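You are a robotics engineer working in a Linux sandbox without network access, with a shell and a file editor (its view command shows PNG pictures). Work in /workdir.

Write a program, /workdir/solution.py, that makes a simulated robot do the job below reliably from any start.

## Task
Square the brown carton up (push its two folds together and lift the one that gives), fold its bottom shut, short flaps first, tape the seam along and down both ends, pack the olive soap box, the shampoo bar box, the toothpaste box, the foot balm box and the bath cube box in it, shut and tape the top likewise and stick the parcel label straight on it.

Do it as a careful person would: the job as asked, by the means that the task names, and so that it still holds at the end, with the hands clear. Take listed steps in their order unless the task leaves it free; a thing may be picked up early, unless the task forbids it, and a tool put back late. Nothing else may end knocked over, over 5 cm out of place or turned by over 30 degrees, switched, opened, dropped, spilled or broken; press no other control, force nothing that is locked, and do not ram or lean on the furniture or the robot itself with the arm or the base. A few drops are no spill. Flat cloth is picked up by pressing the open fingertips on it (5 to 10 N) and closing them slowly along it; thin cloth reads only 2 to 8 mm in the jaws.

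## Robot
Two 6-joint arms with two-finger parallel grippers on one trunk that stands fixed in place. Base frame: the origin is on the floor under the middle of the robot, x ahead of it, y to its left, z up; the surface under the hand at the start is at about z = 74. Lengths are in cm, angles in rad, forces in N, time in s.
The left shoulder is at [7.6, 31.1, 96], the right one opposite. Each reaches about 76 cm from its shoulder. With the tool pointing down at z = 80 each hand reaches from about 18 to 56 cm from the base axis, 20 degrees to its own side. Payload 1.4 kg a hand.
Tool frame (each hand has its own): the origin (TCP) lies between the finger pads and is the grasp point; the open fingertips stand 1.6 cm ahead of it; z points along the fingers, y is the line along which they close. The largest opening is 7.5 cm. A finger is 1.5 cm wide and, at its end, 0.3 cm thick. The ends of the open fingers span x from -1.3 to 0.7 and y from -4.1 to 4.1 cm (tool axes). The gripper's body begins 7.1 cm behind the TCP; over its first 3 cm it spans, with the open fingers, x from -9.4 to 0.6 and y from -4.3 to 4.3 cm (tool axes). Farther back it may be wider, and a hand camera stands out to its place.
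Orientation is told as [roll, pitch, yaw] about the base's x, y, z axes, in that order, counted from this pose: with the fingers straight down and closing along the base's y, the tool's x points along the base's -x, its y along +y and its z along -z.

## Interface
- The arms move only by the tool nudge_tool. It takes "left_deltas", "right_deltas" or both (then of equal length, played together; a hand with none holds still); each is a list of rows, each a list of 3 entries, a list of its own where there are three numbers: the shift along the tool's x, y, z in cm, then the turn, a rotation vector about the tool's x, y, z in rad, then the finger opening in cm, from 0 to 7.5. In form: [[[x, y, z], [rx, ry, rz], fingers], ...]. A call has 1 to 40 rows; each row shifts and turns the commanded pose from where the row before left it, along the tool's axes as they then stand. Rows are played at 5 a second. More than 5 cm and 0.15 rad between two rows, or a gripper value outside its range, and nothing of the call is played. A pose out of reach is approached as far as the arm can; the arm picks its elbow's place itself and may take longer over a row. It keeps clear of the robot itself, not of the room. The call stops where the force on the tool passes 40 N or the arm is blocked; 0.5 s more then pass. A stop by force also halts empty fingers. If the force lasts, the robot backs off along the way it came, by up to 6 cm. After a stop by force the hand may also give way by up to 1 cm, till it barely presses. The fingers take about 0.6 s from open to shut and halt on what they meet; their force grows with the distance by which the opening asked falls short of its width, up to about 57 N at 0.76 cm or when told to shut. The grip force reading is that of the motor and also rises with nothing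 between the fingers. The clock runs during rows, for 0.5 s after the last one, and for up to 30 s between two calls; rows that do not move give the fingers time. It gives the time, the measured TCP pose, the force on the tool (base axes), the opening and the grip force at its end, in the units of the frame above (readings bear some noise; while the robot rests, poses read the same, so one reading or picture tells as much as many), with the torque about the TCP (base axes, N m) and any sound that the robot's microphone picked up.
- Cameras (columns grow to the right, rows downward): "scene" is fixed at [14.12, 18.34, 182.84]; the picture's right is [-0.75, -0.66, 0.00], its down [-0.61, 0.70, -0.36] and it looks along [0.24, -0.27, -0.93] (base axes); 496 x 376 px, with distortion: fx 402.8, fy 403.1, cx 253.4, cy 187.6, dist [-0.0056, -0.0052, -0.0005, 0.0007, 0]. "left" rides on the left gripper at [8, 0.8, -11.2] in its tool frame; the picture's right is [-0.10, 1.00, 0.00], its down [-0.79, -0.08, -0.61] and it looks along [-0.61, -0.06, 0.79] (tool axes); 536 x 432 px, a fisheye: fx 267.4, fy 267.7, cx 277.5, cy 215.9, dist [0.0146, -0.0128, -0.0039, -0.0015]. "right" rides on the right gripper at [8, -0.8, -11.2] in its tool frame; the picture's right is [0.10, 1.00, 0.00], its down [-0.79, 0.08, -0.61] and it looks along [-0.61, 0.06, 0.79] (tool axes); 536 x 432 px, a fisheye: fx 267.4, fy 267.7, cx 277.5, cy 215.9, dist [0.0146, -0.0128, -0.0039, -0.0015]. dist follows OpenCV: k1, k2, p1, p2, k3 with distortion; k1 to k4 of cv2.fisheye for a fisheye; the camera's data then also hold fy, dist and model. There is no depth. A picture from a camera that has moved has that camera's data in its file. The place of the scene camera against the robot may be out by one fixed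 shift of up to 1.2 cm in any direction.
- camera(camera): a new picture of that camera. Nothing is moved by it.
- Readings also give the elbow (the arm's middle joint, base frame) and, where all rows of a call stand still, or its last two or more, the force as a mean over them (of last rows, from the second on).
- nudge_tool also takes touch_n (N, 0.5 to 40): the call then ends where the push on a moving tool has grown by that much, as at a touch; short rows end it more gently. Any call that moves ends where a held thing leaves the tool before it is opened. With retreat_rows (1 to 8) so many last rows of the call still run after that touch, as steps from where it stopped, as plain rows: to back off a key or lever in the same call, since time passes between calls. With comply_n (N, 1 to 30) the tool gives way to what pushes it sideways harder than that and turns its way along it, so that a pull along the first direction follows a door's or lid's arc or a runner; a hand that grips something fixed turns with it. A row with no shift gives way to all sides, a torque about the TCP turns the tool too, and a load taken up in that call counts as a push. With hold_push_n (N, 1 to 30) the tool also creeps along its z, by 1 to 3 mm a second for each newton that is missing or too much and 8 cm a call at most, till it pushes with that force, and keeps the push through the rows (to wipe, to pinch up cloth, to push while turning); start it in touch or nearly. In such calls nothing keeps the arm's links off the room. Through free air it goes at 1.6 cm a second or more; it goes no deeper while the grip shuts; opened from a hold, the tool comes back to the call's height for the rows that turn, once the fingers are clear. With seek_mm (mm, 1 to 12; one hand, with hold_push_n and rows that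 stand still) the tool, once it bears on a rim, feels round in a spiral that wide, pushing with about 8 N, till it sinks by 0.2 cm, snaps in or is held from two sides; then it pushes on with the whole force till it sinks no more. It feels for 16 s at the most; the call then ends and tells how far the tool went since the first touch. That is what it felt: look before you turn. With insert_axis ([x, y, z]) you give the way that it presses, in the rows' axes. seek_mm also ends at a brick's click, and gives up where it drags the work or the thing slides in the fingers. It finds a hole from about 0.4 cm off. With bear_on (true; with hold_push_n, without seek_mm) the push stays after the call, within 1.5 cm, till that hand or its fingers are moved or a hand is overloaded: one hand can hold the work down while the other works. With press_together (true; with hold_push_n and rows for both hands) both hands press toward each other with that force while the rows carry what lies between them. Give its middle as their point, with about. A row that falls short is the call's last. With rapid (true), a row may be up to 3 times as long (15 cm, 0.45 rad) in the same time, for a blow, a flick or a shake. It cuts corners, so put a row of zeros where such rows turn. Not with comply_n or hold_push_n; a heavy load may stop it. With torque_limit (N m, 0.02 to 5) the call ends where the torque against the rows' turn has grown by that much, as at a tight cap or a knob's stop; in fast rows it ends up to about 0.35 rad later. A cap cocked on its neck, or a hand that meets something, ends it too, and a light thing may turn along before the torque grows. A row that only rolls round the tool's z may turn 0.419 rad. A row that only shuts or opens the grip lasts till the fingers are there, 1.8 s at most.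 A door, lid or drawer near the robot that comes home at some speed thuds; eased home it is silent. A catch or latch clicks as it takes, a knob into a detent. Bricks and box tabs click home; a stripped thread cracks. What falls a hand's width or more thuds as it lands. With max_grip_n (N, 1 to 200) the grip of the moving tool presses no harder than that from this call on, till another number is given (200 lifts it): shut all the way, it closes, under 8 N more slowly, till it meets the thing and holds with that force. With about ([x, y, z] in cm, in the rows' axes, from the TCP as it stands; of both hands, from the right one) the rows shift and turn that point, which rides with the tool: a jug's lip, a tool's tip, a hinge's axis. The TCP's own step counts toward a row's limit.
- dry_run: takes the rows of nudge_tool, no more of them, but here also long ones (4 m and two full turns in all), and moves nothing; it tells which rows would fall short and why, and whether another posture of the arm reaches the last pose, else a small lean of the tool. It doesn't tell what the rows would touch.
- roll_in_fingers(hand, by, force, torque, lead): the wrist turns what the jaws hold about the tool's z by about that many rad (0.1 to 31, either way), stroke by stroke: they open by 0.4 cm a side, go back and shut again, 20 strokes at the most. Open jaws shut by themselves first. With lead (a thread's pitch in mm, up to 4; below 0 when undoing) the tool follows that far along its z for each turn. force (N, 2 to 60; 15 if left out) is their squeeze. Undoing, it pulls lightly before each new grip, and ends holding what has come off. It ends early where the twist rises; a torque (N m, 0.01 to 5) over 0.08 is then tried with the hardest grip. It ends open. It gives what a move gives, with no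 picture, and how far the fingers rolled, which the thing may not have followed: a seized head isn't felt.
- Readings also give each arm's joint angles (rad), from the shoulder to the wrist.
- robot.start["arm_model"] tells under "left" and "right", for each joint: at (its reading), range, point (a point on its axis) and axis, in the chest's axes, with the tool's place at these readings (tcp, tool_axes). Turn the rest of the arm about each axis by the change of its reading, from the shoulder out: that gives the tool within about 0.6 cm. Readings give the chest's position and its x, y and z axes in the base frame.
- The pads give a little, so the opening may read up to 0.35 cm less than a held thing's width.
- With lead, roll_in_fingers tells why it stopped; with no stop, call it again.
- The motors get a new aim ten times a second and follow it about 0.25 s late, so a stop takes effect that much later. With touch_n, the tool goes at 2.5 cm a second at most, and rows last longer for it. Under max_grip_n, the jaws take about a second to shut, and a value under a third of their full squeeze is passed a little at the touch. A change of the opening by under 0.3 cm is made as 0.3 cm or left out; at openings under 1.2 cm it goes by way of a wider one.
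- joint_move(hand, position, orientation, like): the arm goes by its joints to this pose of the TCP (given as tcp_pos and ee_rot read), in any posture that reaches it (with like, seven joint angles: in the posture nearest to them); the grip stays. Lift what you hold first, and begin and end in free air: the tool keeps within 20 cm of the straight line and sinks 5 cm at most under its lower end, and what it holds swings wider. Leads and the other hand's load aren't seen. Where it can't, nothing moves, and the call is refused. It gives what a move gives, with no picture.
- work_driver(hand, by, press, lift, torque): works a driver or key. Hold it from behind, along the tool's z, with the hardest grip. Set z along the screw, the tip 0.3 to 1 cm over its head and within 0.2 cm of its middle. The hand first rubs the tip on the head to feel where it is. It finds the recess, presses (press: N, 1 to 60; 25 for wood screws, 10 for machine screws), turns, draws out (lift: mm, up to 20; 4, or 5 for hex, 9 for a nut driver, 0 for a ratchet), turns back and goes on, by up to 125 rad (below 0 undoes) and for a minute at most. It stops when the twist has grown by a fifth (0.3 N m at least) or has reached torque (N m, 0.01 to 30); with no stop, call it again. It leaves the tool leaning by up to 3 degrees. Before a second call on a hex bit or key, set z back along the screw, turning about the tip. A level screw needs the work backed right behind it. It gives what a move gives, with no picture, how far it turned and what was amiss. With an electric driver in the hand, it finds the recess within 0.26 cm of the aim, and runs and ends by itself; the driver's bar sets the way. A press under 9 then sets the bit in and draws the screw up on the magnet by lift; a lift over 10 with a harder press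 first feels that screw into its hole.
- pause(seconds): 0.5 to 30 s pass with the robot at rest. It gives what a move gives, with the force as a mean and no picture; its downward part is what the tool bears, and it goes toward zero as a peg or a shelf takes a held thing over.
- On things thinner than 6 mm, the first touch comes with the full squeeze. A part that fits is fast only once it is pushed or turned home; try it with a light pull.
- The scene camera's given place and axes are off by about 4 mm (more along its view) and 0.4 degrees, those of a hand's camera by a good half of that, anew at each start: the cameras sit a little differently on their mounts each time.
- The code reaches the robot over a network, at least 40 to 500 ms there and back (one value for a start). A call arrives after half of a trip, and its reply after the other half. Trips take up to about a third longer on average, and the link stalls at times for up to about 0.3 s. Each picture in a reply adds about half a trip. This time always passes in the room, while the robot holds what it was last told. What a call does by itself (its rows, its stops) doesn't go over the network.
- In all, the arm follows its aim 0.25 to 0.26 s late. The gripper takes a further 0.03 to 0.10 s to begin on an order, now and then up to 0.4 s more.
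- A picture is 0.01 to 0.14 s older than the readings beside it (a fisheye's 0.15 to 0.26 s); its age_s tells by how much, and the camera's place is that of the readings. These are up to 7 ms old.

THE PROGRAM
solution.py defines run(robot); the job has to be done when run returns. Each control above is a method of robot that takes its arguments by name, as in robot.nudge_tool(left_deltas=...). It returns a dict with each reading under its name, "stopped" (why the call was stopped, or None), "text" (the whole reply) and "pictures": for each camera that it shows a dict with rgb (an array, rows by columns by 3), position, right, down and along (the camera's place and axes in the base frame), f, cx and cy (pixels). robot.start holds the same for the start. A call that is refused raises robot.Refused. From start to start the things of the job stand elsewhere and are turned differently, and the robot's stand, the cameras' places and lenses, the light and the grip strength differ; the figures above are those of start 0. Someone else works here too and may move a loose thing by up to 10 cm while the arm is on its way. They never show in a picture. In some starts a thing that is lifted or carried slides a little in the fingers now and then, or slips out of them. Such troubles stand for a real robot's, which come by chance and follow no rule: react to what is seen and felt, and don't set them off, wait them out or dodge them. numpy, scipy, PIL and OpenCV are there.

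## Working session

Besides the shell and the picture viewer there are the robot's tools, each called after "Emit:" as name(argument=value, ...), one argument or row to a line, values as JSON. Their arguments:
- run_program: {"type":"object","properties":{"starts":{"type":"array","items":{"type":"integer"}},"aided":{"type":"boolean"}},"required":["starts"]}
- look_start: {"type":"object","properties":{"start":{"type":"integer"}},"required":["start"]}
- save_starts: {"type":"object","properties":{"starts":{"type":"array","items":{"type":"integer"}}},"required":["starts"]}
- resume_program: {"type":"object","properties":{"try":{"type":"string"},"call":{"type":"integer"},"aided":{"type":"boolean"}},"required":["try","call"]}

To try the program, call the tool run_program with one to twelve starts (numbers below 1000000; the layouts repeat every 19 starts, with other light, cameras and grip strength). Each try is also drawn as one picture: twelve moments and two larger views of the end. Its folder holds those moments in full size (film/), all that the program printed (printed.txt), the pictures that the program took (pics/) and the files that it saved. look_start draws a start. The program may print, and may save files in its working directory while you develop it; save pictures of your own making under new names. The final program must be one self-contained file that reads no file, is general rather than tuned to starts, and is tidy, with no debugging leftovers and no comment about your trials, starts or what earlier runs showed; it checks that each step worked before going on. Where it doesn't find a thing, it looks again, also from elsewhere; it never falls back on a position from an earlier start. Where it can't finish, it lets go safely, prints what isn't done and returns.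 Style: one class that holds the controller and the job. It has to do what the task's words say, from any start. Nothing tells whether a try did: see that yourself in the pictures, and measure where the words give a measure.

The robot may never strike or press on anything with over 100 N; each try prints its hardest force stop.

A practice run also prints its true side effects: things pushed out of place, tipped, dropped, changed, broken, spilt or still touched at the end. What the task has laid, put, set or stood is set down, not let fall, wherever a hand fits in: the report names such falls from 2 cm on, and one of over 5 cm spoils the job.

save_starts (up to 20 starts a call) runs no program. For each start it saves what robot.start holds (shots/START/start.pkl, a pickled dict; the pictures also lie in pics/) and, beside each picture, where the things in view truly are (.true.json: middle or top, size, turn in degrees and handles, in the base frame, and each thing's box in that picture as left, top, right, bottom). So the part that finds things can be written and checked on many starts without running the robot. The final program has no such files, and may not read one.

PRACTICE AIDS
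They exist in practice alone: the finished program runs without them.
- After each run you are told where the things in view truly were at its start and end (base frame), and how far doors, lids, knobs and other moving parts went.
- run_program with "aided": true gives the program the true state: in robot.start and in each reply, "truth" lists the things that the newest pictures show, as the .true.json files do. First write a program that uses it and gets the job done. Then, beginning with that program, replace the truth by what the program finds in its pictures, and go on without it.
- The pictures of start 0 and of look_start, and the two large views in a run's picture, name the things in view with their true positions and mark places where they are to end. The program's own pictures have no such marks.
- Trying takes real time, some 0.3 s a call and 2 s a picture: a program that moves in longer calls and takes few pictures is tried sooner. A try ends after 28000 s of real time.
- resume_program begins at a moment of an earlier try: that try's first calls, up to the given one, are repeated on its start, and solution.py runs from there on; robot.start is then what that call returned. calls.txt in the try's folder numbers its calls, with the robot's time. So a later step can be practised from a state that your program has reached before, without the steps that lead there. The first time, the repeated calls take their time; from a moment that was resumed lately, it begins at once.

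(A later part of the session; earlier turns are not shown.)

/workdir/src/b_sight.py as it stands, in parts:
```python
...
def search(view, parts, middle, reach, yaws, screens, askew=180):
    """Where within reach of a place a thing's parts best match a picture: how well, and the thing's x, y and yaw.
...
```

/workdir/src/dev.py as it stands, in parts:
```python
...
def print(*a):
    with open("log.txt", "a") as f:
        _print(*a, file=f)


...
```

```bash
cd /workdir && grep -n -i "toothp" runs/101_start317/log.txt | cut -c1-170 | head -30; cat > /tmp/finds.py <<'E'
import re,glob,collections
import numpy as np
rows=collections.defaultdict(list)
for f in sorted(glob.glob('runs/08[6-9]*/log.txt')+glob.glob('runs/09*/log.txt')+glob.glob('runs/1*/log.txt')):
    for l in open(f):
        m=re.search(r'find\[(\d+)h\] (.{3,7}) ([\d.]+)/([\d.]+)/\(([-\d.]+)\) .*err \(([-\d.]+) ([-\d.]+) ([-\d.]+)\)',l)
        if m:
            n,name=int(m[1]),m[2]; sc,sup,z,x,y,yaw=map(float,m.groups()[2:])
            rows[name].append((sup,z,(x*x+y*y)**.5,yaw,f.split('/')[1],n))
for name,R in rows.items():
    A=np.array([r[:4] for r in R]); print(name,len(R),'z mean %.2f sd %.2f  err med %.2f'%(A[:,1].mean(),A[:,1].std(),np.median(A[:,2])))
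    for r in R:
        if r[0]>=0.65 and (r[2]>1.5 or abs(r[1])>1.1): print('     sup %.2f z %.1f err %.1f yaw %.1f %s %d'%r)
E
python3 /tmp/finds.py
```

```text
7:   find[3s] toothpa 0.81/1.00/(0.0) (44 17 162) err (0.0 0.6 0.5)
39:   find[50s] toothpa 0.81/1.00/(0.0) (44 16 162) err (0.0 0.0 0.5)
49:   choose move the toothpaste box [(-0.22, 'left', ((0, -20, 0), ((47.0, 22.5, 75.5), 0), 180))]
50:   find[64h] toothpa 0.00/1.00/(-0.3) (44 16 162) err (-0.1 -0.1 0.7)
51:   ** MOVED[65] toothpaste box [44.3, 16.3, 75.5] 161.0 -> [50.7, 18.9, 75.5] 162.0 hand 6
53:  T67 picked toothpaste box wall=2  ([44.2, -6.5, 74.2], -82.0, 0) 
55:!! TROUBLE room 67 the toothpaste box is not in the fingers | None | pick < put_aside < fetch < clear_site
56:Trouble: the toothpaste box is not in the fingers.
61:   find[74s] toothpa 0.00/0.29/(-0.0) (44 18 163) err (-6.8 2.9 13.1)
62:   find[74s] toothpa 0.59/1.00/(-0.0) (51 15 151) err (-0.2 0.3 0.8)
65:   choose move the toothpaste box [(-0.22, 'left', ((0, -20, 0), ((47.0, 22.5, 75.5), 0), 180))]
66:   find[76h] toothpa 0.67/0.86/(-2.3) (53 14 151) err (2.1 -1.4 1.0)
67:  T78 picked toothpaste box wall=2  ([44.2, -6.5, 74.2], -82.0, 0) 
69:   laid[83] toothpa (47 22 170) err (2.1 -0.1 0.6)
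96:   find[113s] toothpa 0.00/0.60/(-0.0) (47 22 170) err (2.1 -0.3 0.8)
97:   find[113s] toothpa 0.65/1.00/(-0.0) (45 23 170) err (-0.3 0.2 0.6)
365:   choose pack the toothpaste box [(-1.41, 'left', ((0, -35, -2.6), 0, 0))]
367:   find[396h] toothpa 0.00/0.82/(-1.9) (48 22 170) err (2.6 -0.5 1.2)
368:  T398 picked toothpaste box wall=89 bbf=90 fbf=90 ftf=1 lbf=92 rbf=93 ([45.3, 6.0, 79.2], -42.0, 90) 
371:  T406 set toothpaste box wall=89 bbf=90 btf=-2 fbf=90 ftf=1 lbf=92 rbf=92 rtf=-1 ([45.3, 6.0, 79.2], -42.0, 90) 
379:        toothpas (-0.4 3.6 5.8) yaw 0 tilt 90 [78.0, 81.7]
390:   ** MOVED[419] toothpaste box [43.0, 2.1, 79.8] 137.0 -> [45.0, -4.3, 79.6] 90.0 hand 12
gun 224 z mean 0.20 sd 0.32  err med 0.79
     sup 0.93 z 0.7 err 1.6 yaw -0.5 086_start314 424
     sup 0.85 z 0.1 err 1.6 yaw 0.5 086_start314 486
     sup 0.92 z 0.4 err 1.5 yaw -0.5 086_start366 173
     sup 0.87 z 0.1 err 1.6 yaw -0.7 087_start304 52
     sup 0.88 z 0.2 err 1.6 yaw -0.5 087_start304 477
     sup 0.90 z -0.6 err 1.5 yaw 0.5 087_start306 52
     sup 0.87 z 0.1 err 1.9 yaw -0.1 087_start308 52
     sup 0.91 z 0.7 err 1.8 yaw -0.3 087_start308 175
     sup 0.92 z 0.6 err 1.9 yaw 0.3 087_start308 410
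     sup 0.88 z -0.1 err 1.8 yaw 0.3 087_start313 52
     sup 0.94 z 0.3 err 2.0 yaw -0.1 087_start313 174
     sup 0.92 z 0.4 err 1.9 yaw -0.8 087_start313 408
     sup 0.88 z -0.1 err 1.8 yaw 0.1 087_start313 472
     sup 0.91 z 0.6 err 1.7 yaw -0.5 095_start319 60
     sup 0.83 z 0.6 err 1.7 yaw -0.3 095_start319 130
     sup 0.85 z 0.5 err 1.8 yaw -0.1 095_start319 144
     sup 0.84 z 0.4 err 1.9 yaw -0.1 095_start319 158
     sup 0.83 z 0.6 err 1.8 yaw -0.2 095_start319 172
     sup 0.83 z 0.2 err 1.6 yaw -0.1 095_start327 52
     sup 0.92 z 0.7 err 1.7 yaw -0.6 095_start327 182
     sup 0.90 z 0.7 err 1.8 yaw -0.3 095_start327 442
     sup 0.91 z 0.8 err 1.8 yaw -0.3 095_start327 525
     sup 0.88 z 0.0 err 2.2 yaw 0.1 095_start329 52
shampoo 87 z mean -0.22 sd 0.28  err med 0.72
     sup 0.94 z -0.3 err 1.6 yaw -1.0 086_start303 79
     sup 0.95 z -0.4 err 1.8 yaw -0.2 086_start303 265
     sup 0.83 z -0.2 err 1.6 yaw 1.5 086_start366 259
     sup 0.86 z -0.4 err 1.7 yaw 3.0 087_start311 265
     sup 0.75 z -0.6 err 1.9 yaw 0.0 087_start313 64
     sup 0.86 z -0.3 err 1.6 yaw 3.5 095_start311 284
     sup 0.81 z 0.2 err 1.5 yaw 0.4 095_start327 64
     sup 0.95 z -0.3 err 1.7 yaw 0.4 095_start329 73
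     sup 0.79 z -0.2 err 5.7 yaw 1.9 095_start330 257
bath cu 82 z mean -0.24 sd 0.19  err med 0.66
     sup 0.97 z -0.5 err 1.6 yaw -0.7 086_start303 319
     sup 0.98 z 0.1 err 1.6 yaw 0.2 087_start308 315
     sup 0.97 z -0.2 err 1.6 yaw -0.4 087_start309 328
     sup 0.98 z -0.1 err 1.5 yaw -0.2 087_start313 315
     sup 0.97 z -0.2 err 1.7 yaw -0.2 089_start309 350
foot ba 114 z mean -0.53 sd 0.34  err med 0.92
     sup 0.99 z -0.6 err 1.7 yaw -1.0 086_start303 283
     sup 0.92 z -0.2 err 1.8 yaw 1.9 086_start317 84
     sup 0.89 z -0.3 err 1.5 yaw 0.6 086_start318 92
     sup 0.98 z -0.3 err 1.6 yaw 4.1 086_start318 99
     sup 0.84 z -1.2 err 1.7 yaw -0.0 087_start304 64
     sup 0.89 z -0.9 err 1.6 yaw 0.3 087_start304 284
     sup 0.97 z -0.5 err 1.5 yaw 2.3 087_start306 263
     sup 0.99 z -0.1 err 1.9 yaw 0.5 087_start308 279
     sup 0.82 z -0.2 err 1.6 yaw 2.7 087_start311 294
     sup 0.88 z -0.7 err 2.1 yaw 0.0 087_start313 279
     sup 0.99 z -0.4 err 1.5 yaw 0.9 087_start318 104
     sup 0.93 z -0.2 err 1.9 yaw 1.8 089_start317 92
     sup 0.92 z -0.3 err 1.5 yaw 0.4 089_start318 92
     sup 0.93 z -0.2 err 1.9 yaw 1.9 095_start317 106
     sup 0.87 z -0.2 err 1.6 yaw 0.3 095_start327 296
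     sup 0.93 z -0.1 err 2.8 yaw -0.6 095_start329 92
     sup 0.92 z -0.8 err 1.6 yaw 0.2 095_start330 293
     sup 0.95 z -0.2 err 1.6 yaw 2.3 101_start317 102
     sup 0.90 z -1.3 err 0.7 yaw 0.6 101_start337 409
     sup 0.83 z -1.4 err 2.8 yaw 0.6 101_start338 81
toothpa 91 z mean -0.29 sd 0.35  err med 0.76
     sup 1.00 z -0.2 err 1.6 yaw -0.3 086_start303 52
     sup 0.91 z -0.5 err 1.6 yaw -0.2 086_start303 337
     sup 0.88 z 0.0 err 1.6 yaw 0.4 087_start308 73
     sup 0.84 z -1.4 err 1.9 yaw 0.8 087_start309 362
     sup 1.00 z -0.2 err 1.7 yaw 1.0 089_start309 373
     sup 0.86 z -0.0 err 1.8 yaw 0.2 095_start327 82
     sup 1.00 z -0.3 err 1.9 yaw 0.1 095_start329 82
     sup 0.86 z -2.3 err 2.5 yaw 1.0 101_start317 76
     sup 0.82 z -1.9 err 2.6 yaw 1.2 101_start317 396
olive s 92 z mean -0.11 sd 0.28  err med 0.87
     sup 0.90 z 0.3 err 1.7 yaw 0.3 086_start303 61
     sup 0.96 z -0.3 err 1.7 yaw -0.1 086_start303 301
     sup 0.96 z 0.1 err 1.6 yaw -0.4 087_start308 64
     sup 0.95 z -0.1 err 1.7 yaw 0.3 087_start309 309
     sup 0.96 z -0.3 err 1.6 yaw -0.0 087_start313 297
     sup 0.96 z -0.1 err 1.7 yaw -0.4 089_start309 327
     sup 0.96 z 0.1 err 1.7 yaw -0.5 095_start327 73
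     sup 0.95 z -0.2 err 1.6 yaw -0.2 095_start329 64
feeder 76 z mean 0.13 sd 0.17  err med 0.81
     sup 0.87 z 0.1 err 1.7 yaw -0.3 087_start304 493
     sup 0.78 z 0.1 err 2.5 yaw -0.1 087_start304 495
     sup 0.82 z 0.3 err 2.0 yaw 0.4 087_start308 476
     sup 0.77 z 0.3 err 2.7 yaw 0.4 087_start308 478
     sup 0.66 z -0.0 err 1.9 yaw 0.5 087_start313 488
     sup 0.69 z -0.1 err 1.8 yaw 0.3 087_start313 490
     sup 0.82 z 0.3 err 1.6 yaw 0.2 095_start327 593
     sup 0.75 z 0.2 err 2.3 yaw 0.3 095_start327 595
     sup 0.77 z 0.0 err 1.6 yaw 0.5 095_start332 520
     sup 0.65 z 0.3 err 1.6 yaw 0.4 101_start347 532
     sup 0.68 z 0.1 err 1.6 yaw 0.2 101_start349 568
```

```bash
cd /workdir && cat src/h_clear.py
```

```text
    # ---------------------------------------------------------------- making room

    def room(self, points, ignore=()):
        """The least distance of these points from the things."""
        return min(block_distance(block, points).min() for name, blocks in self.blocks.items()
                   if name not in ignore for block in blocks)

    def table_margin(self, points):
        return min(cv2.pointPolygonTest(self.table, (float(x), float(y)), True) for x, y in points)

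    def push_round(self, name):
        """Turns a box that lies crosswise at the end of the arms' reach till it points at a shoulder: one of its ends
        is pushed away, or drawn nearer with the fingers hooked over it."""
        box, pose = self.blocks[name][0], self.poses[name]

        def away(hand):
            return unit((box.centre - SHOULDERS[hand]) * [1, 1, 0])

        def swing(hand, quarter, angle):
            """The box's pivot, the spot to push, the way to push it, and the turn that comes of it."""
            end = turned(UP, 90 * quarter) @ box.R[:, 0]
            turn = angle * np.sign(np.cross(end, away(hand))[2])
            way, length = np.sign(turn) * np.cross(UP, end), box.half[quarter % 2]
            return box.centre - 0.8 * length * end, 1.5 * length * end - box.half[1 - quarter % 2] * way, way, turn

        def cost(hand, *option):
            pivot, _, _, turn = swing(hand, *option)
            self.set_pose(name, [*(pivot + turned(UP, turn) @ (box.centre - pivot))[:2], pose[2] + turn])
            cramped = max(-self.room(outline(self.blocks[name]), (name,)), 0)
            grips = self.box_grips(name, hand, loosely=True) if cramped < 1.7 else []
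            self.set_pose(name, pose)
            return 0.5 * (hand == "right") + (option[1] < 0) + abs(turn) / 100 + 2 * cramped - grips[0][0] if grips else np.inf

        def plan(hand, option, *posture):
            pivot, spot, way, turn = swing(hand, *option)
            R = tilted(*posture, away(hand))
            steps = (((0, 3.5, 4), (0, 2.2, 0.2), (0, 0.1, 0.2), (0.5, 0.1, 0.2), (1, 0.1, 0.2), (1, 2, 0.5), (1, 3, 4))
                     if option[1] > 0 else ((0, 0, 4), (0, 1.4, 2), (0, 1.4, 0.2), (0.5, 1.6, 0), (1, 1.6, 0), (1, 2, 2), (1, 2, 4)))
            return [fingertip(pivot + turned(UP, share * turn) @ (spot - off * way) + z * UP, R, 0.0) for share, off, z in steps]

        pushing = choices(graded((90, 180, 270)), graded(range(40, 71, 10), 50, 60), graded((-15, 0, 15), 0, 50))
        hooking = choices(graded((180,)), graded(range(35, 56, 5), 35, 30), graded((0,)))
        found = []
        for hand in SIDE:
            swings = itertools.product((0, 1, 2, 3) if box.half[0] < 3 else (0, 2), (-50, -35, 20, 35, 50, 65))
            options = [(price + more, (option, *posture)) for option in swings if (price := cost(hand, *option)) < np.inf
                       for more, posture in (pushing if option[1] > 0 else hooking)]
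            found += [(score, hand, aims) for score, _, aims in self.ranked(hand, plan, sorted(options), (name,), enough=1.0)]
        if not found:
            raise NoWay(f"there is no way to reach the {name}")
        _, hand, aims = max(found, key=lambda f: f[0])
        self.park(OTHER[hand])
        self.travel(**{hand: aims[0]})
        self.move(**{hand: aims[1:]}, step=1.2)
        self.locate(name)

    def drag(self, name):
        """Presses on a box that lies too far or too near to be taken, and drags it toward where the left hand reaches well."""
        box = self.blocks[name][0]
        homeward, start = (HANDY - box.centre) * [1, 1, 0], self.room(outline([box]), (name,))

        def cost(shift):
            way = [outline([box._replace(centre=box.centre + share * shift)]) for share in (0.2, 0.4, 0.6, 0.8, 1)]
            room, off = min(self.room(points, (name,)) for points in way), np.linalg.norm(homeward - shift)
            if room < min(start, 0.7) or off > np.linalg.norm(homeward) - 3 or self.table_margin(way[-1][:, :2]) < 1:
                return np.inf
            return max(off - 16, 0) / 4 + max(2.5 - room, 0) / 2 + np.linalg.norm(shift) / 20

        def plan(hand, shift, share, spin, lean):
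            away = unit((box.centre - SHOULDERS[hand]) * [1, 1, 0])
            spot = box.centre + box.half[2] * UP - share * away / np.max(np.abs(away @ box.R)[:2] / (box.half[:2] - 1.1))
            R, pull = tilted(spin, lean, 0, away), 1.8 * unit(shift) - 5 * UP
            return [fingertip(spot + t * np.array(shift) + z * UP, R, 0.0, push) for t, z, push in
                    ((0, 3, None), (0, -0.5, None), (0, 0, -5 * UP), (0.1, 0, pull), (0.55, 0, pull), (1, 0, pull), (1, 3, None))]

        shifts = [length * turned(UP, turn) @ unit(homeward) for length in (6, 10, 14, 18) for turn in range(-60, 61, 15)]
        shifts = sorted((price, tuple(shift)) for shift in shifts if (price := cost(shift)) < np.inf)[:8]
        options = choices(shifts, graded((0, 0.5, 1, -1), 0, 1.5), graded((90, 150, 180, 210, 270)),
                          graded((-30, -15, 0, 15, *range(30, 61, 5)), 0, 40))
        hand, option = self.choose(SIDE, plan, options, "reach the " + name, ignore=(name,), need=0.2, enough=1.0)
        aims = plan(hand, *option)
        self.park(OTHER[hand])
        self.travel(**{hand: aims[0]})
        self.move(**{hand: aims[1:3]}, step=1.0)
        self.dbg("pressed", hand)  #dbg
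        if self.point(hand)[2] > box.centre[2]:
            self.move(**{hand: aims[3:-1]}, step=1.2, rest=1)
            self.set_pose(name, self.poses[name] + option[0])
        self.dbg("drawn", hand)  #dbg
        self.move(**{hand: [self.shifted(hand, z * UP) for z in (0, 3)]}, step=1.5)
        self.locate(name)

    def topple(self, name):
        """Pushes over a box that has come to stand on edge."""
        nearer = min(SIDE, key=lambda hand: np.linalg.norm(self.blocks[name][0].centre - SHOULDERS[hand]))
        if self.look_at(nearer, self.blocks[name][0].centre, 26):
            self.confirm(name, nearer)
        box = self.blocks[name][0]
        if self.sizes[name] == BOXES[name]:
            return

        def cost(side):
            fallen = box._replace(centre=box.centre + side * (box.half[2] + 2.5) * box.R[:, 1], half=box.half[[0, 2, 2]])
            points = outline([fallen], 3.0)
            return max(2 - self.room(points, (name,)), 0) + max(3 - self.table_margin(points[:, :2]), 0)

        def plan(_, side, *posture):
            way = side * box.R[:, 1]
            spot = box.centre + (box.half[2] - 0.9) * UP - box.half[1] * way
            return [fingertip(spot + ahead * way + z * UP, tilted(*posture, way), 0.0)
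                    for ahead, z in ((-2.5, 4), (-2.5, 0), (5.5, 0), (3.5, 4))]

        options = choices([(cost(side), side) for side in (1, -1)], graded(range(0, 360, 45)),
                          graded(range(0, 61, 15), 30, 40), graded(range(-50, 51, 25), 0, 80))
        hand, option = self.choose(SIDE, plan, options, "lay the " + name + " flat", ignore=(name,))
        aims = plan(hand, *option)
        self.park(OTHER[hand])
        self.travel(**{hand: aims[0]})
        self.move(**{hand: aims[1:]}, step=1.2)
        self.locate(name)

    def fetch(self, name, within=68):
        """Brings a box beside the site and so near to the left shoulder, if need be by way of the right hand."""
        for _ in range(6):
            places = self.free_places("left", name, within)
            if not places:
                break
            with contextlib.suppress(NoWay):
                return self.put_aside("left", name, places)
            self.park("left")
            far = self.far(name)
            if far < 52 and self.box_grips(name, "left"):
                break
            with contextlib.suppress(NoWay):
                self.put_aside("right", name, self.free_places("right", name, max(far - 3, 49)))
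                self.park("right")
                continue
            with contextlib.suppress(NoWay):
                self.drag(name)
                continue
            self.push_round(name)
        raise NoWay(f"there is no way to bring the {name} beside the site")

    def far(self, name):
        return np.linalg.norm(self.poses[name][:2] - SHOULDERS["left"][:2])

    def work_room(self):
        """The room that the work on the carton takes."""
        sweep = self.flat_sweep(self.flat_place(("gun", *BOXES))) if self.carton.shear < 10 else []
        return [*SITE, *sweep]

    def in_the_way(self, name, site):
        return name in self.blocks and name not in self.packed and (
            min(block_distance(block, outline(self.blocks[name])).min() for block in site) < 0 or self.far(name) > 69)

    def clear_site(self, wait=False):
        """Moves the boxes that are in the carton's way, and brings far ones nearer where there is room."""
        site = self.work_room()
        for name in sorted(set(BOXES) - set(self.packed), key=self.far):
            if self.sizes[name] != BOXES[name]:
                self.topple(name)
            must = self.in_the_way(name, site)
            try:
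                if must or self.far(name) > 58:
                    self.fetch(name, 68 if must or not self.box_grips(name, "left", loosely=True) else 56)
            except NoWay:
                if must and not wait:
                    raise

    @staticmethod
    def flat_sweep(pose):
        """The room that the flat carton and the hands at its folds take up."""
        return moved([level_block(0, 0, 78, (39, 26, 8)), level_block(0, 3, 78, (54, 12, 8))], *pose)

    def flat_cost(self, pose, ignore=()):
        """How ill a pose suits the flat carton for being squared up."""
        (place, yaw), u = self.site("flat"), heading(pose[2])
        off = (pose - [*place, yaw + 2.0 * (pose[0] - place[0])]) / [4.0, 6.0, 7.0]
        reach = self.solved("left", [fingertip([*pose[:2], TABLE] - 22 * u, leaning(u, 30, np.cross(u, UP)))])[1][0]
        cramped = max(2.0 - self.room(outline(self.flat_sweep(pose)), (*CARTON, *ignore)), 0)
        return off @ off + cramped ** 2 + (max(0.35 - reach, 0) / 0.15) ** 2

    def flat_place(self, ignore=()):
        place, yaw = self.site("flat")
        return min((np.array([*place + [x, y], yaw + 2.0 * x + turn]) for x in (-3.5, -2, 0, 2) for y in range(-4, 11, 2)
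                    for turn in (-4, 0, 4)), key=lambda pose: self.flat_cost(pose, ignore))

    def place_flat(self):
        """Brings the flat carton to where both hands reach its folds. Where it lags, the hands aim beyond."""
        best = self.flat_place(BOXES)
        for k in range(5):
            self.locate("flat")
            if self.flat_cost(self.poses["flat"], BOXES) < self.flat_cost(best, BOXES) + 1.2 + 0.3 * k:
                return
            goal = best + np.clip(0.6 * k * (best - self.poses["flat"]), [-2, -2, -4], [2, 2, 4])
            self.slide_carton(goal[:2], goal[2])
        self.locate("flat")

    def slide_carton(self, place, yaw):
        """Presses on the flat or the shut carton with both hands and slides it to a place, round what is in the way,
        or as far toward it as the arms reach."""
        start, shut = self.carton, self.carton.shut
        top, drag = (self.seam()[0][2], 3.0) if shut else (TABLE + 3 * CARD, 2.2)
        shift, swing = np.array([*(place - start.centre[:2]), 0.0]), wrapped(yaw - bearing(start.R[:, 0]))

        def slid(x, y, turn):
            return start._replace(centre=start.centre + shift * [x, y, 0], R=turned(UP, turn * swing) @ start.R)

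        def way(via):
            return [slid(*shares) for shares in (*np.linspace(0, via, 4)[1:], *np.linspace(via, 1, 4)[1:])]

        def worth(via):
            rooms = [min(self.room(outline(panels(tube)), CARTON), 3.0) for tube in way(via)]
            return sum(rooms) - np.abs(np.array(via) - 0.5).sum()

        stages = way(max(itertools.product((0.5, 0.0, 1.0), repeat=3), key=worth))

        def plan(hand, along, aside, *posture):
            def pressing(tube, z, push):
                spot = tube.centre - SIDE[hand] * along * tube.R[:, 0] + aside * np.cross(UP, tube.R[:, 0])
                R = tube.R @ start.R.T @ tilted(*posture, 0, heading(-40 * SIDE[hand]))
                return fingertip([*spot[:2], top + z], R, 2.0, -push * UP)

            aims = [pressing(tube, 0, 7) for tube in (start, *stages)]
            pulls = [b._replace(push=b.push + drag * unit(b.p + b.R @ TIP - a.p - a.R @ TIP + 1e-6))
                     for a, b in itertools.pairwise(aims)]
            return [pressing(start, 4, 0), aims[0], *pulls, aims[-1], pressing(stages[-1], 0, 0), pressing(stages[-1], 4, 0)]

        alongs, asides = ([np.copysign(9, -start.R[1, 0])], (-5, 0, 5)) if shut else (range(0, 17, 4), (-5, 0, 5, 10))
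        options = choices(graded(alongs, 12, 30), graded(asides, 0, 25),
                          graded((0, 180)) + [(0.3, 90), (0.3, 270)], graded(range(-20, 51, 10), 0, 60))
        while True:
            try:
                chosen = self.choose_pair(plan, options, "slide the carton", CARTON, count=30, need=0.0, enough=0.0)
                break
            except NoWay:
                if len(stages) < 3:
                    raise
                del stages[-2:]
        aims = {hand: plan(hand, *chosen[hand]) for hand in SIDE}
        self.approach(**{hand: aims[hand][0] for hand in SIDE})
        self.move(**{hand: aims[hand][1] for hand in SIDE}, step=1.5)
        self.dbg("pressed", *SIDE)  #dbg
        self.move(**{hand: aims[hand][2:-3] for hand in SIDE}, step=1.5, rest=2)
        self.dbg("slid", *SIDE)  #dbg
        self.move(**{hand: aims[hand][-3:] for hand in SIDE}, step=1.5)
        self.note(stages[-1])
        if not shut:
            self.poses["flat"] = np.array([*stages[-1].centre[:2], bearing(stages[-1].R[:, 0])])
```

```bash
cd /workdir && cat > /tmp/pk.py <<'E'
import re,glob,collections
import numpy as np
rows=collections.defaultdict(list)
for f in sorted(glob.glob('runs/08[6-9]*/log.txt')+glob.glob('runs/09*/log.txt')+glob.glob('runs/1*/log.txt')):
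    t=open(f).read()
    if '== p5' not in t: continue
    seg=t[:t.index('== p5')]; seg=seg[seg.rindex(' packed wall'):]
    for m in re.finditer(r'^ +(.{8}) \(([-\d.]+) ([-\d.]+) ([-\d.]+)\) yaw ([-\d]+) tilt (\d+)',seg,re.M):
        rows[m[1]].append((float(m[2]),float(m[3]),float(m[4]),int(m[6]),f.split('/')[1][:3]+'_'+f.split('/')[1][9:]))
    m=re.search(r'pushed .*ltf=(\d+) .*rtf=(\d+)',t[t.index('== p5'):])
    rows['flaps'].append((int(m[1]),int(m[2])) if m else None)
print(rows.pop('flaps'))
for n,R in rows.items():
    A=np.array([r[:4] for r in R]); print(n,len(R),A.mean(0).round(2),A.std(0).round(2),'along sorted',np.sort(A[:,0])[[0,1,-4,-3,-2,-1]])
E
python3 /tmp/pk.py
```

```text
[(158, 112), (158, 112), (159, 112), (161, 112), (162, 112), (162, 112), (157, 112), (162, 112), (96, 109), (160, 112), (162, 112), None, (162, 112), (160, 112), (162, 112), (98, 109), (162, 112), (161, 112), (162, 112), (159, 112), (162, 112), (162, 112), (162, 111), (161, 110), (160, 112), (160, 112), (161, 112), (162, 112), (162, 112), (158, 112), (162, 112), (99, 108), (107, 108), (162, 111), (162, 112), (161, 112), (157, 112), (162, 112), (156, 112), (162, 112), (162, 112)]
olive so 41 [0.77 3.72 2.19 3.9 ] [0.68 0.56 0.1  1.46] along sorted [-0.7 -0.4  1.7  1.8  2.   2.6]
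shampoo  41 [-7.37  3.71  2.3   1.05] [0.72 0.59 0.09 1.13] along sorted [-9.1 -8.8 -6.4 -6.2 -6.  -5.9]
toothpas 41 [-3.27  3.47  5.36  2.29] [ 0.8   0.62  0.15 13.87] along sorted [-4.7 -4.6 -2.1 -2.1 -1.9 -0.4]
foot bal 41 [-6.91 -3.35  2.62  1.05] [0.69 0.56 0.11 1.13] along sorted [-8.3 -8.2 -5.7 -5.6 -5.6 -5.5]
bath cub 41 [ 0.8  -2.86  2.36  2.63] [0.71 0.6  0.15 2.14] along sorted [-0.4 -0.3  1.9  2.   2.2  2.3]
```

```bash
cd /workdir && for f in runs/08[6-9]*/log.txt runs/09*/log.txt runs/1*/log.txt; do if awk '/^== p5/,0' $f | grep -m1 " pushed " | grep -qE "ltf=(9[0-9]|10[0-9]) "; then echo $f; awk '/^== p4/,/^== p5/' $f | grep -E "^        (tooth|olive|bath)" | tail -3; awk '/^== p5/,0' $f | grep -E "pushed|TROUBLE|^==|flap [0-9]" | cut -c1-150 | head -14; fi; done
```

```text
runs/101_start317/log.txt
        olive so (1.4 4.0 2.2) yaw 2 tilt 5 [74.4, 78.1]
        toothpas (-0.4 3.6 5.8) yaw 0 tilt 90 [78.0, 81.7]
        bath cub (1.5 -2.7 2.4) yaw -3 tilt 5 [74.4, 78.3]
== p5 call 414 t=1084
  T426 pushed wall=89 fbf=90 lbf=90 ltf=107 rbf=90 rtf=108 ([49.4, -3.4, 79.2], -89.0, 90) 
!! TROUBLE fold2 426 a short flap does not go in | None | shut_short_flaps < fold_shut < attempt
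  T435 pushed wall=89 btf=-1 ltf=108 rbf=90 rtf=108 ([49.4, -3.4, 79.2], -89.0, 90) 
!! TROUBLE fold2 435 a short flap does not go in | None | shut_short_flaps < fold_shut < attempt
  T444 pushed wall=89 btf=-1 ltf=108 rbf=90 rtf=108 ([49.4, -3.4, 79.2], -89.0, 90) 
!! TROUBLE fold2 444 a short flap does not go in | None | shut_short_flaps < fold_shut < attempt
  T453 pushed wall=89 btf=-1 ltf=108 rbf=90 rtf=108 ([49.4, -3.4, 79.2], -89.0, 90) 
!! TROUBLE fold2 453 a short flap does not go in | None | shut_short_flaps < fold_shut < attempt
  T462 pushed wall=89 btf=-1 ltf=108 rbf=90 rtf=108 ([49.4, -3.4, 79.2], -89.0, 90) 
!! TROUBLE fold2 462 a short flap does not go in | None | shut_short_flaps < fold_shut < attempt
```

```bash
cd /workdir && cat > /tmp/tp.py <<'E'
import re,glob
import numpy as np
R=[]
for f in sorted(glob.glob('runs/08[6-9]*/log.txt')+glob.glob('runs/09*/log.txt')+glob.glob('runs/1*/log.txt')):
    k=0
    for l in open(f):
        m=re.match(r' +tape \((.*)\) \((.*)\)',l)
        if m:
            a,b=(np.array(x.split(),float) for x in m.groups())
            k=0 if len(a)>3 else k+1
            R.append((k,b.min(),a.min(),np.round(b,2),f.split('/')[1]))
for k in range(3):
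    S=sorted((r for r in R if r[0]==k),key=lambda r:r[1]); print(k,len(S),np.percentile([r[1] for r in S],[10,25,50,90]).round(2))
    for r in S[:12]: print('   %.2f %.2f'%r[1:3],r[3],r[4])
E
python3 /tmp/tp.py
```

```text
0 98 [0.46 0.49 0.52 0.91]
   -0.05 0.35 [-0.    0.01  0.02 -0.01  0.57  0.46 -0.05 -0.01  0.03  0.   -0.03] 089_start302
   -0.01 0.39 [-0.01  0.1   0.55  0.51  0.51  0.53  0.51  0.52  0.52  0.53  0.52] 095_start327
   0.39 0.00 [0.95 0.7  0.59 0.66 0.4  0.41 0.4  0.4  0.41 0.4  0.39] 087_start302
   0.44 0.83 [0.45 0.44 0.44 0.45 0.46 0.47 0.49 0.51 0.51 0.54 0.54] 095_start322
   0.45 0.79 [0.49 0.47 0.47 0.47 0.47 0.48 0.45 0.48 0.48 0.48 0.51] 095_start311
   0.45 0.85 [0.47 0.46 0.45 0.46 0.45 0.46 0.47 0.48 0.5  0.52 0.53] 095_start322
   0.45 0.85 [0.45 0.47 0.47 0.49 0.51 0.5  0.52 0.53 0.54 0.55 0.58] 101_start341
   0.46 0.80 [0.49 0.47 0.47 0.47 0.46 0.48 0.47 0.47 0.48 0.49 0.51] 089_start311
   0.46 0.85 [0.48 0.46 0.47 0.47 0.51 0.5  0.52 0.52 0.54 0.54 0.53] 089_start318
   0.46 0.87 [0.51 0.46 0.49 0.49 0.49 0.5  0.54 0.52 0.52 0.54 0.53] 089_start324
   0.46 0.85 [0.49 0.47 0.48 0.46 0.48 0.47 0.5  0.5  0.54 0.51 0.53] 095_start331
   0.46 0.84 [0.48 0.48 0.48 0.46 0.47 0.49 0.49 0.49 0.51 0.53 0.53] 095_start331
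1 95 [0.49 0.6  0.69 1.08]
   -0.00 0.38 [ 0.01 -0.    0.01] 089_start302
   -0.00 0.34 [ 0.01  0.   -0.  ] 101_start337
   0.37 0.00 [1.02 0.68 0.37] 086_start318
   0.38 0.00 [1.   0.57 0.38] 086_start318
   0.38 0.00 [1.09 0.44 0.38] 087_start318
   0.44 0.83 [0.46 0.44 0.44] 095_start331
   0.45 0.84 [0.47 0.45 0.46] 101_start302
   0.45 0.84 [0.49 0.46 0.45] 101_start336
   0.46 0.84 [0.47 0.47 0.46] 089_start302
   0.49 0.85 [0.53 0.51 0.49] 089_start307
   0.49 0.85 [0.53 0.49 0.51] 089_start326
   0.49 0.86 [0.54 0.51 0.49] 095_start322
2 90 [0.23 0.26 0.38 0.8 ]
   0.08 0.52 [0.09 0.08 0.1 ] 101_start302
   0.10 0.48 [0.1  0.13 0.15] 089_start318
   0.11 0.56 [0.12 0.12 0.11] 101_start336
   0.16 0.59 [0.19 0.16 0.17] 089_start309
   0.17 0.61 [0.22 0.22 0.17] 095_start328
   0.18 0.61 [0.23 0.19 0.18] 095_start322
   0.19 0.61 [0.25 0.21 0.19] 095_start331
   0.21 0.64 [0.24 0.22 0.21] 095_start327
   0.21 0.64 [0.24 0.23 0.21] 101_start347
   0.23 0.66 [0.27 0.23 0.26] 095_start330
   0.23 0.65 [0.28 0.23 0.23] 101_start317
   0.24 0.66 [0.29 0.25 0.24] 089_start323
```

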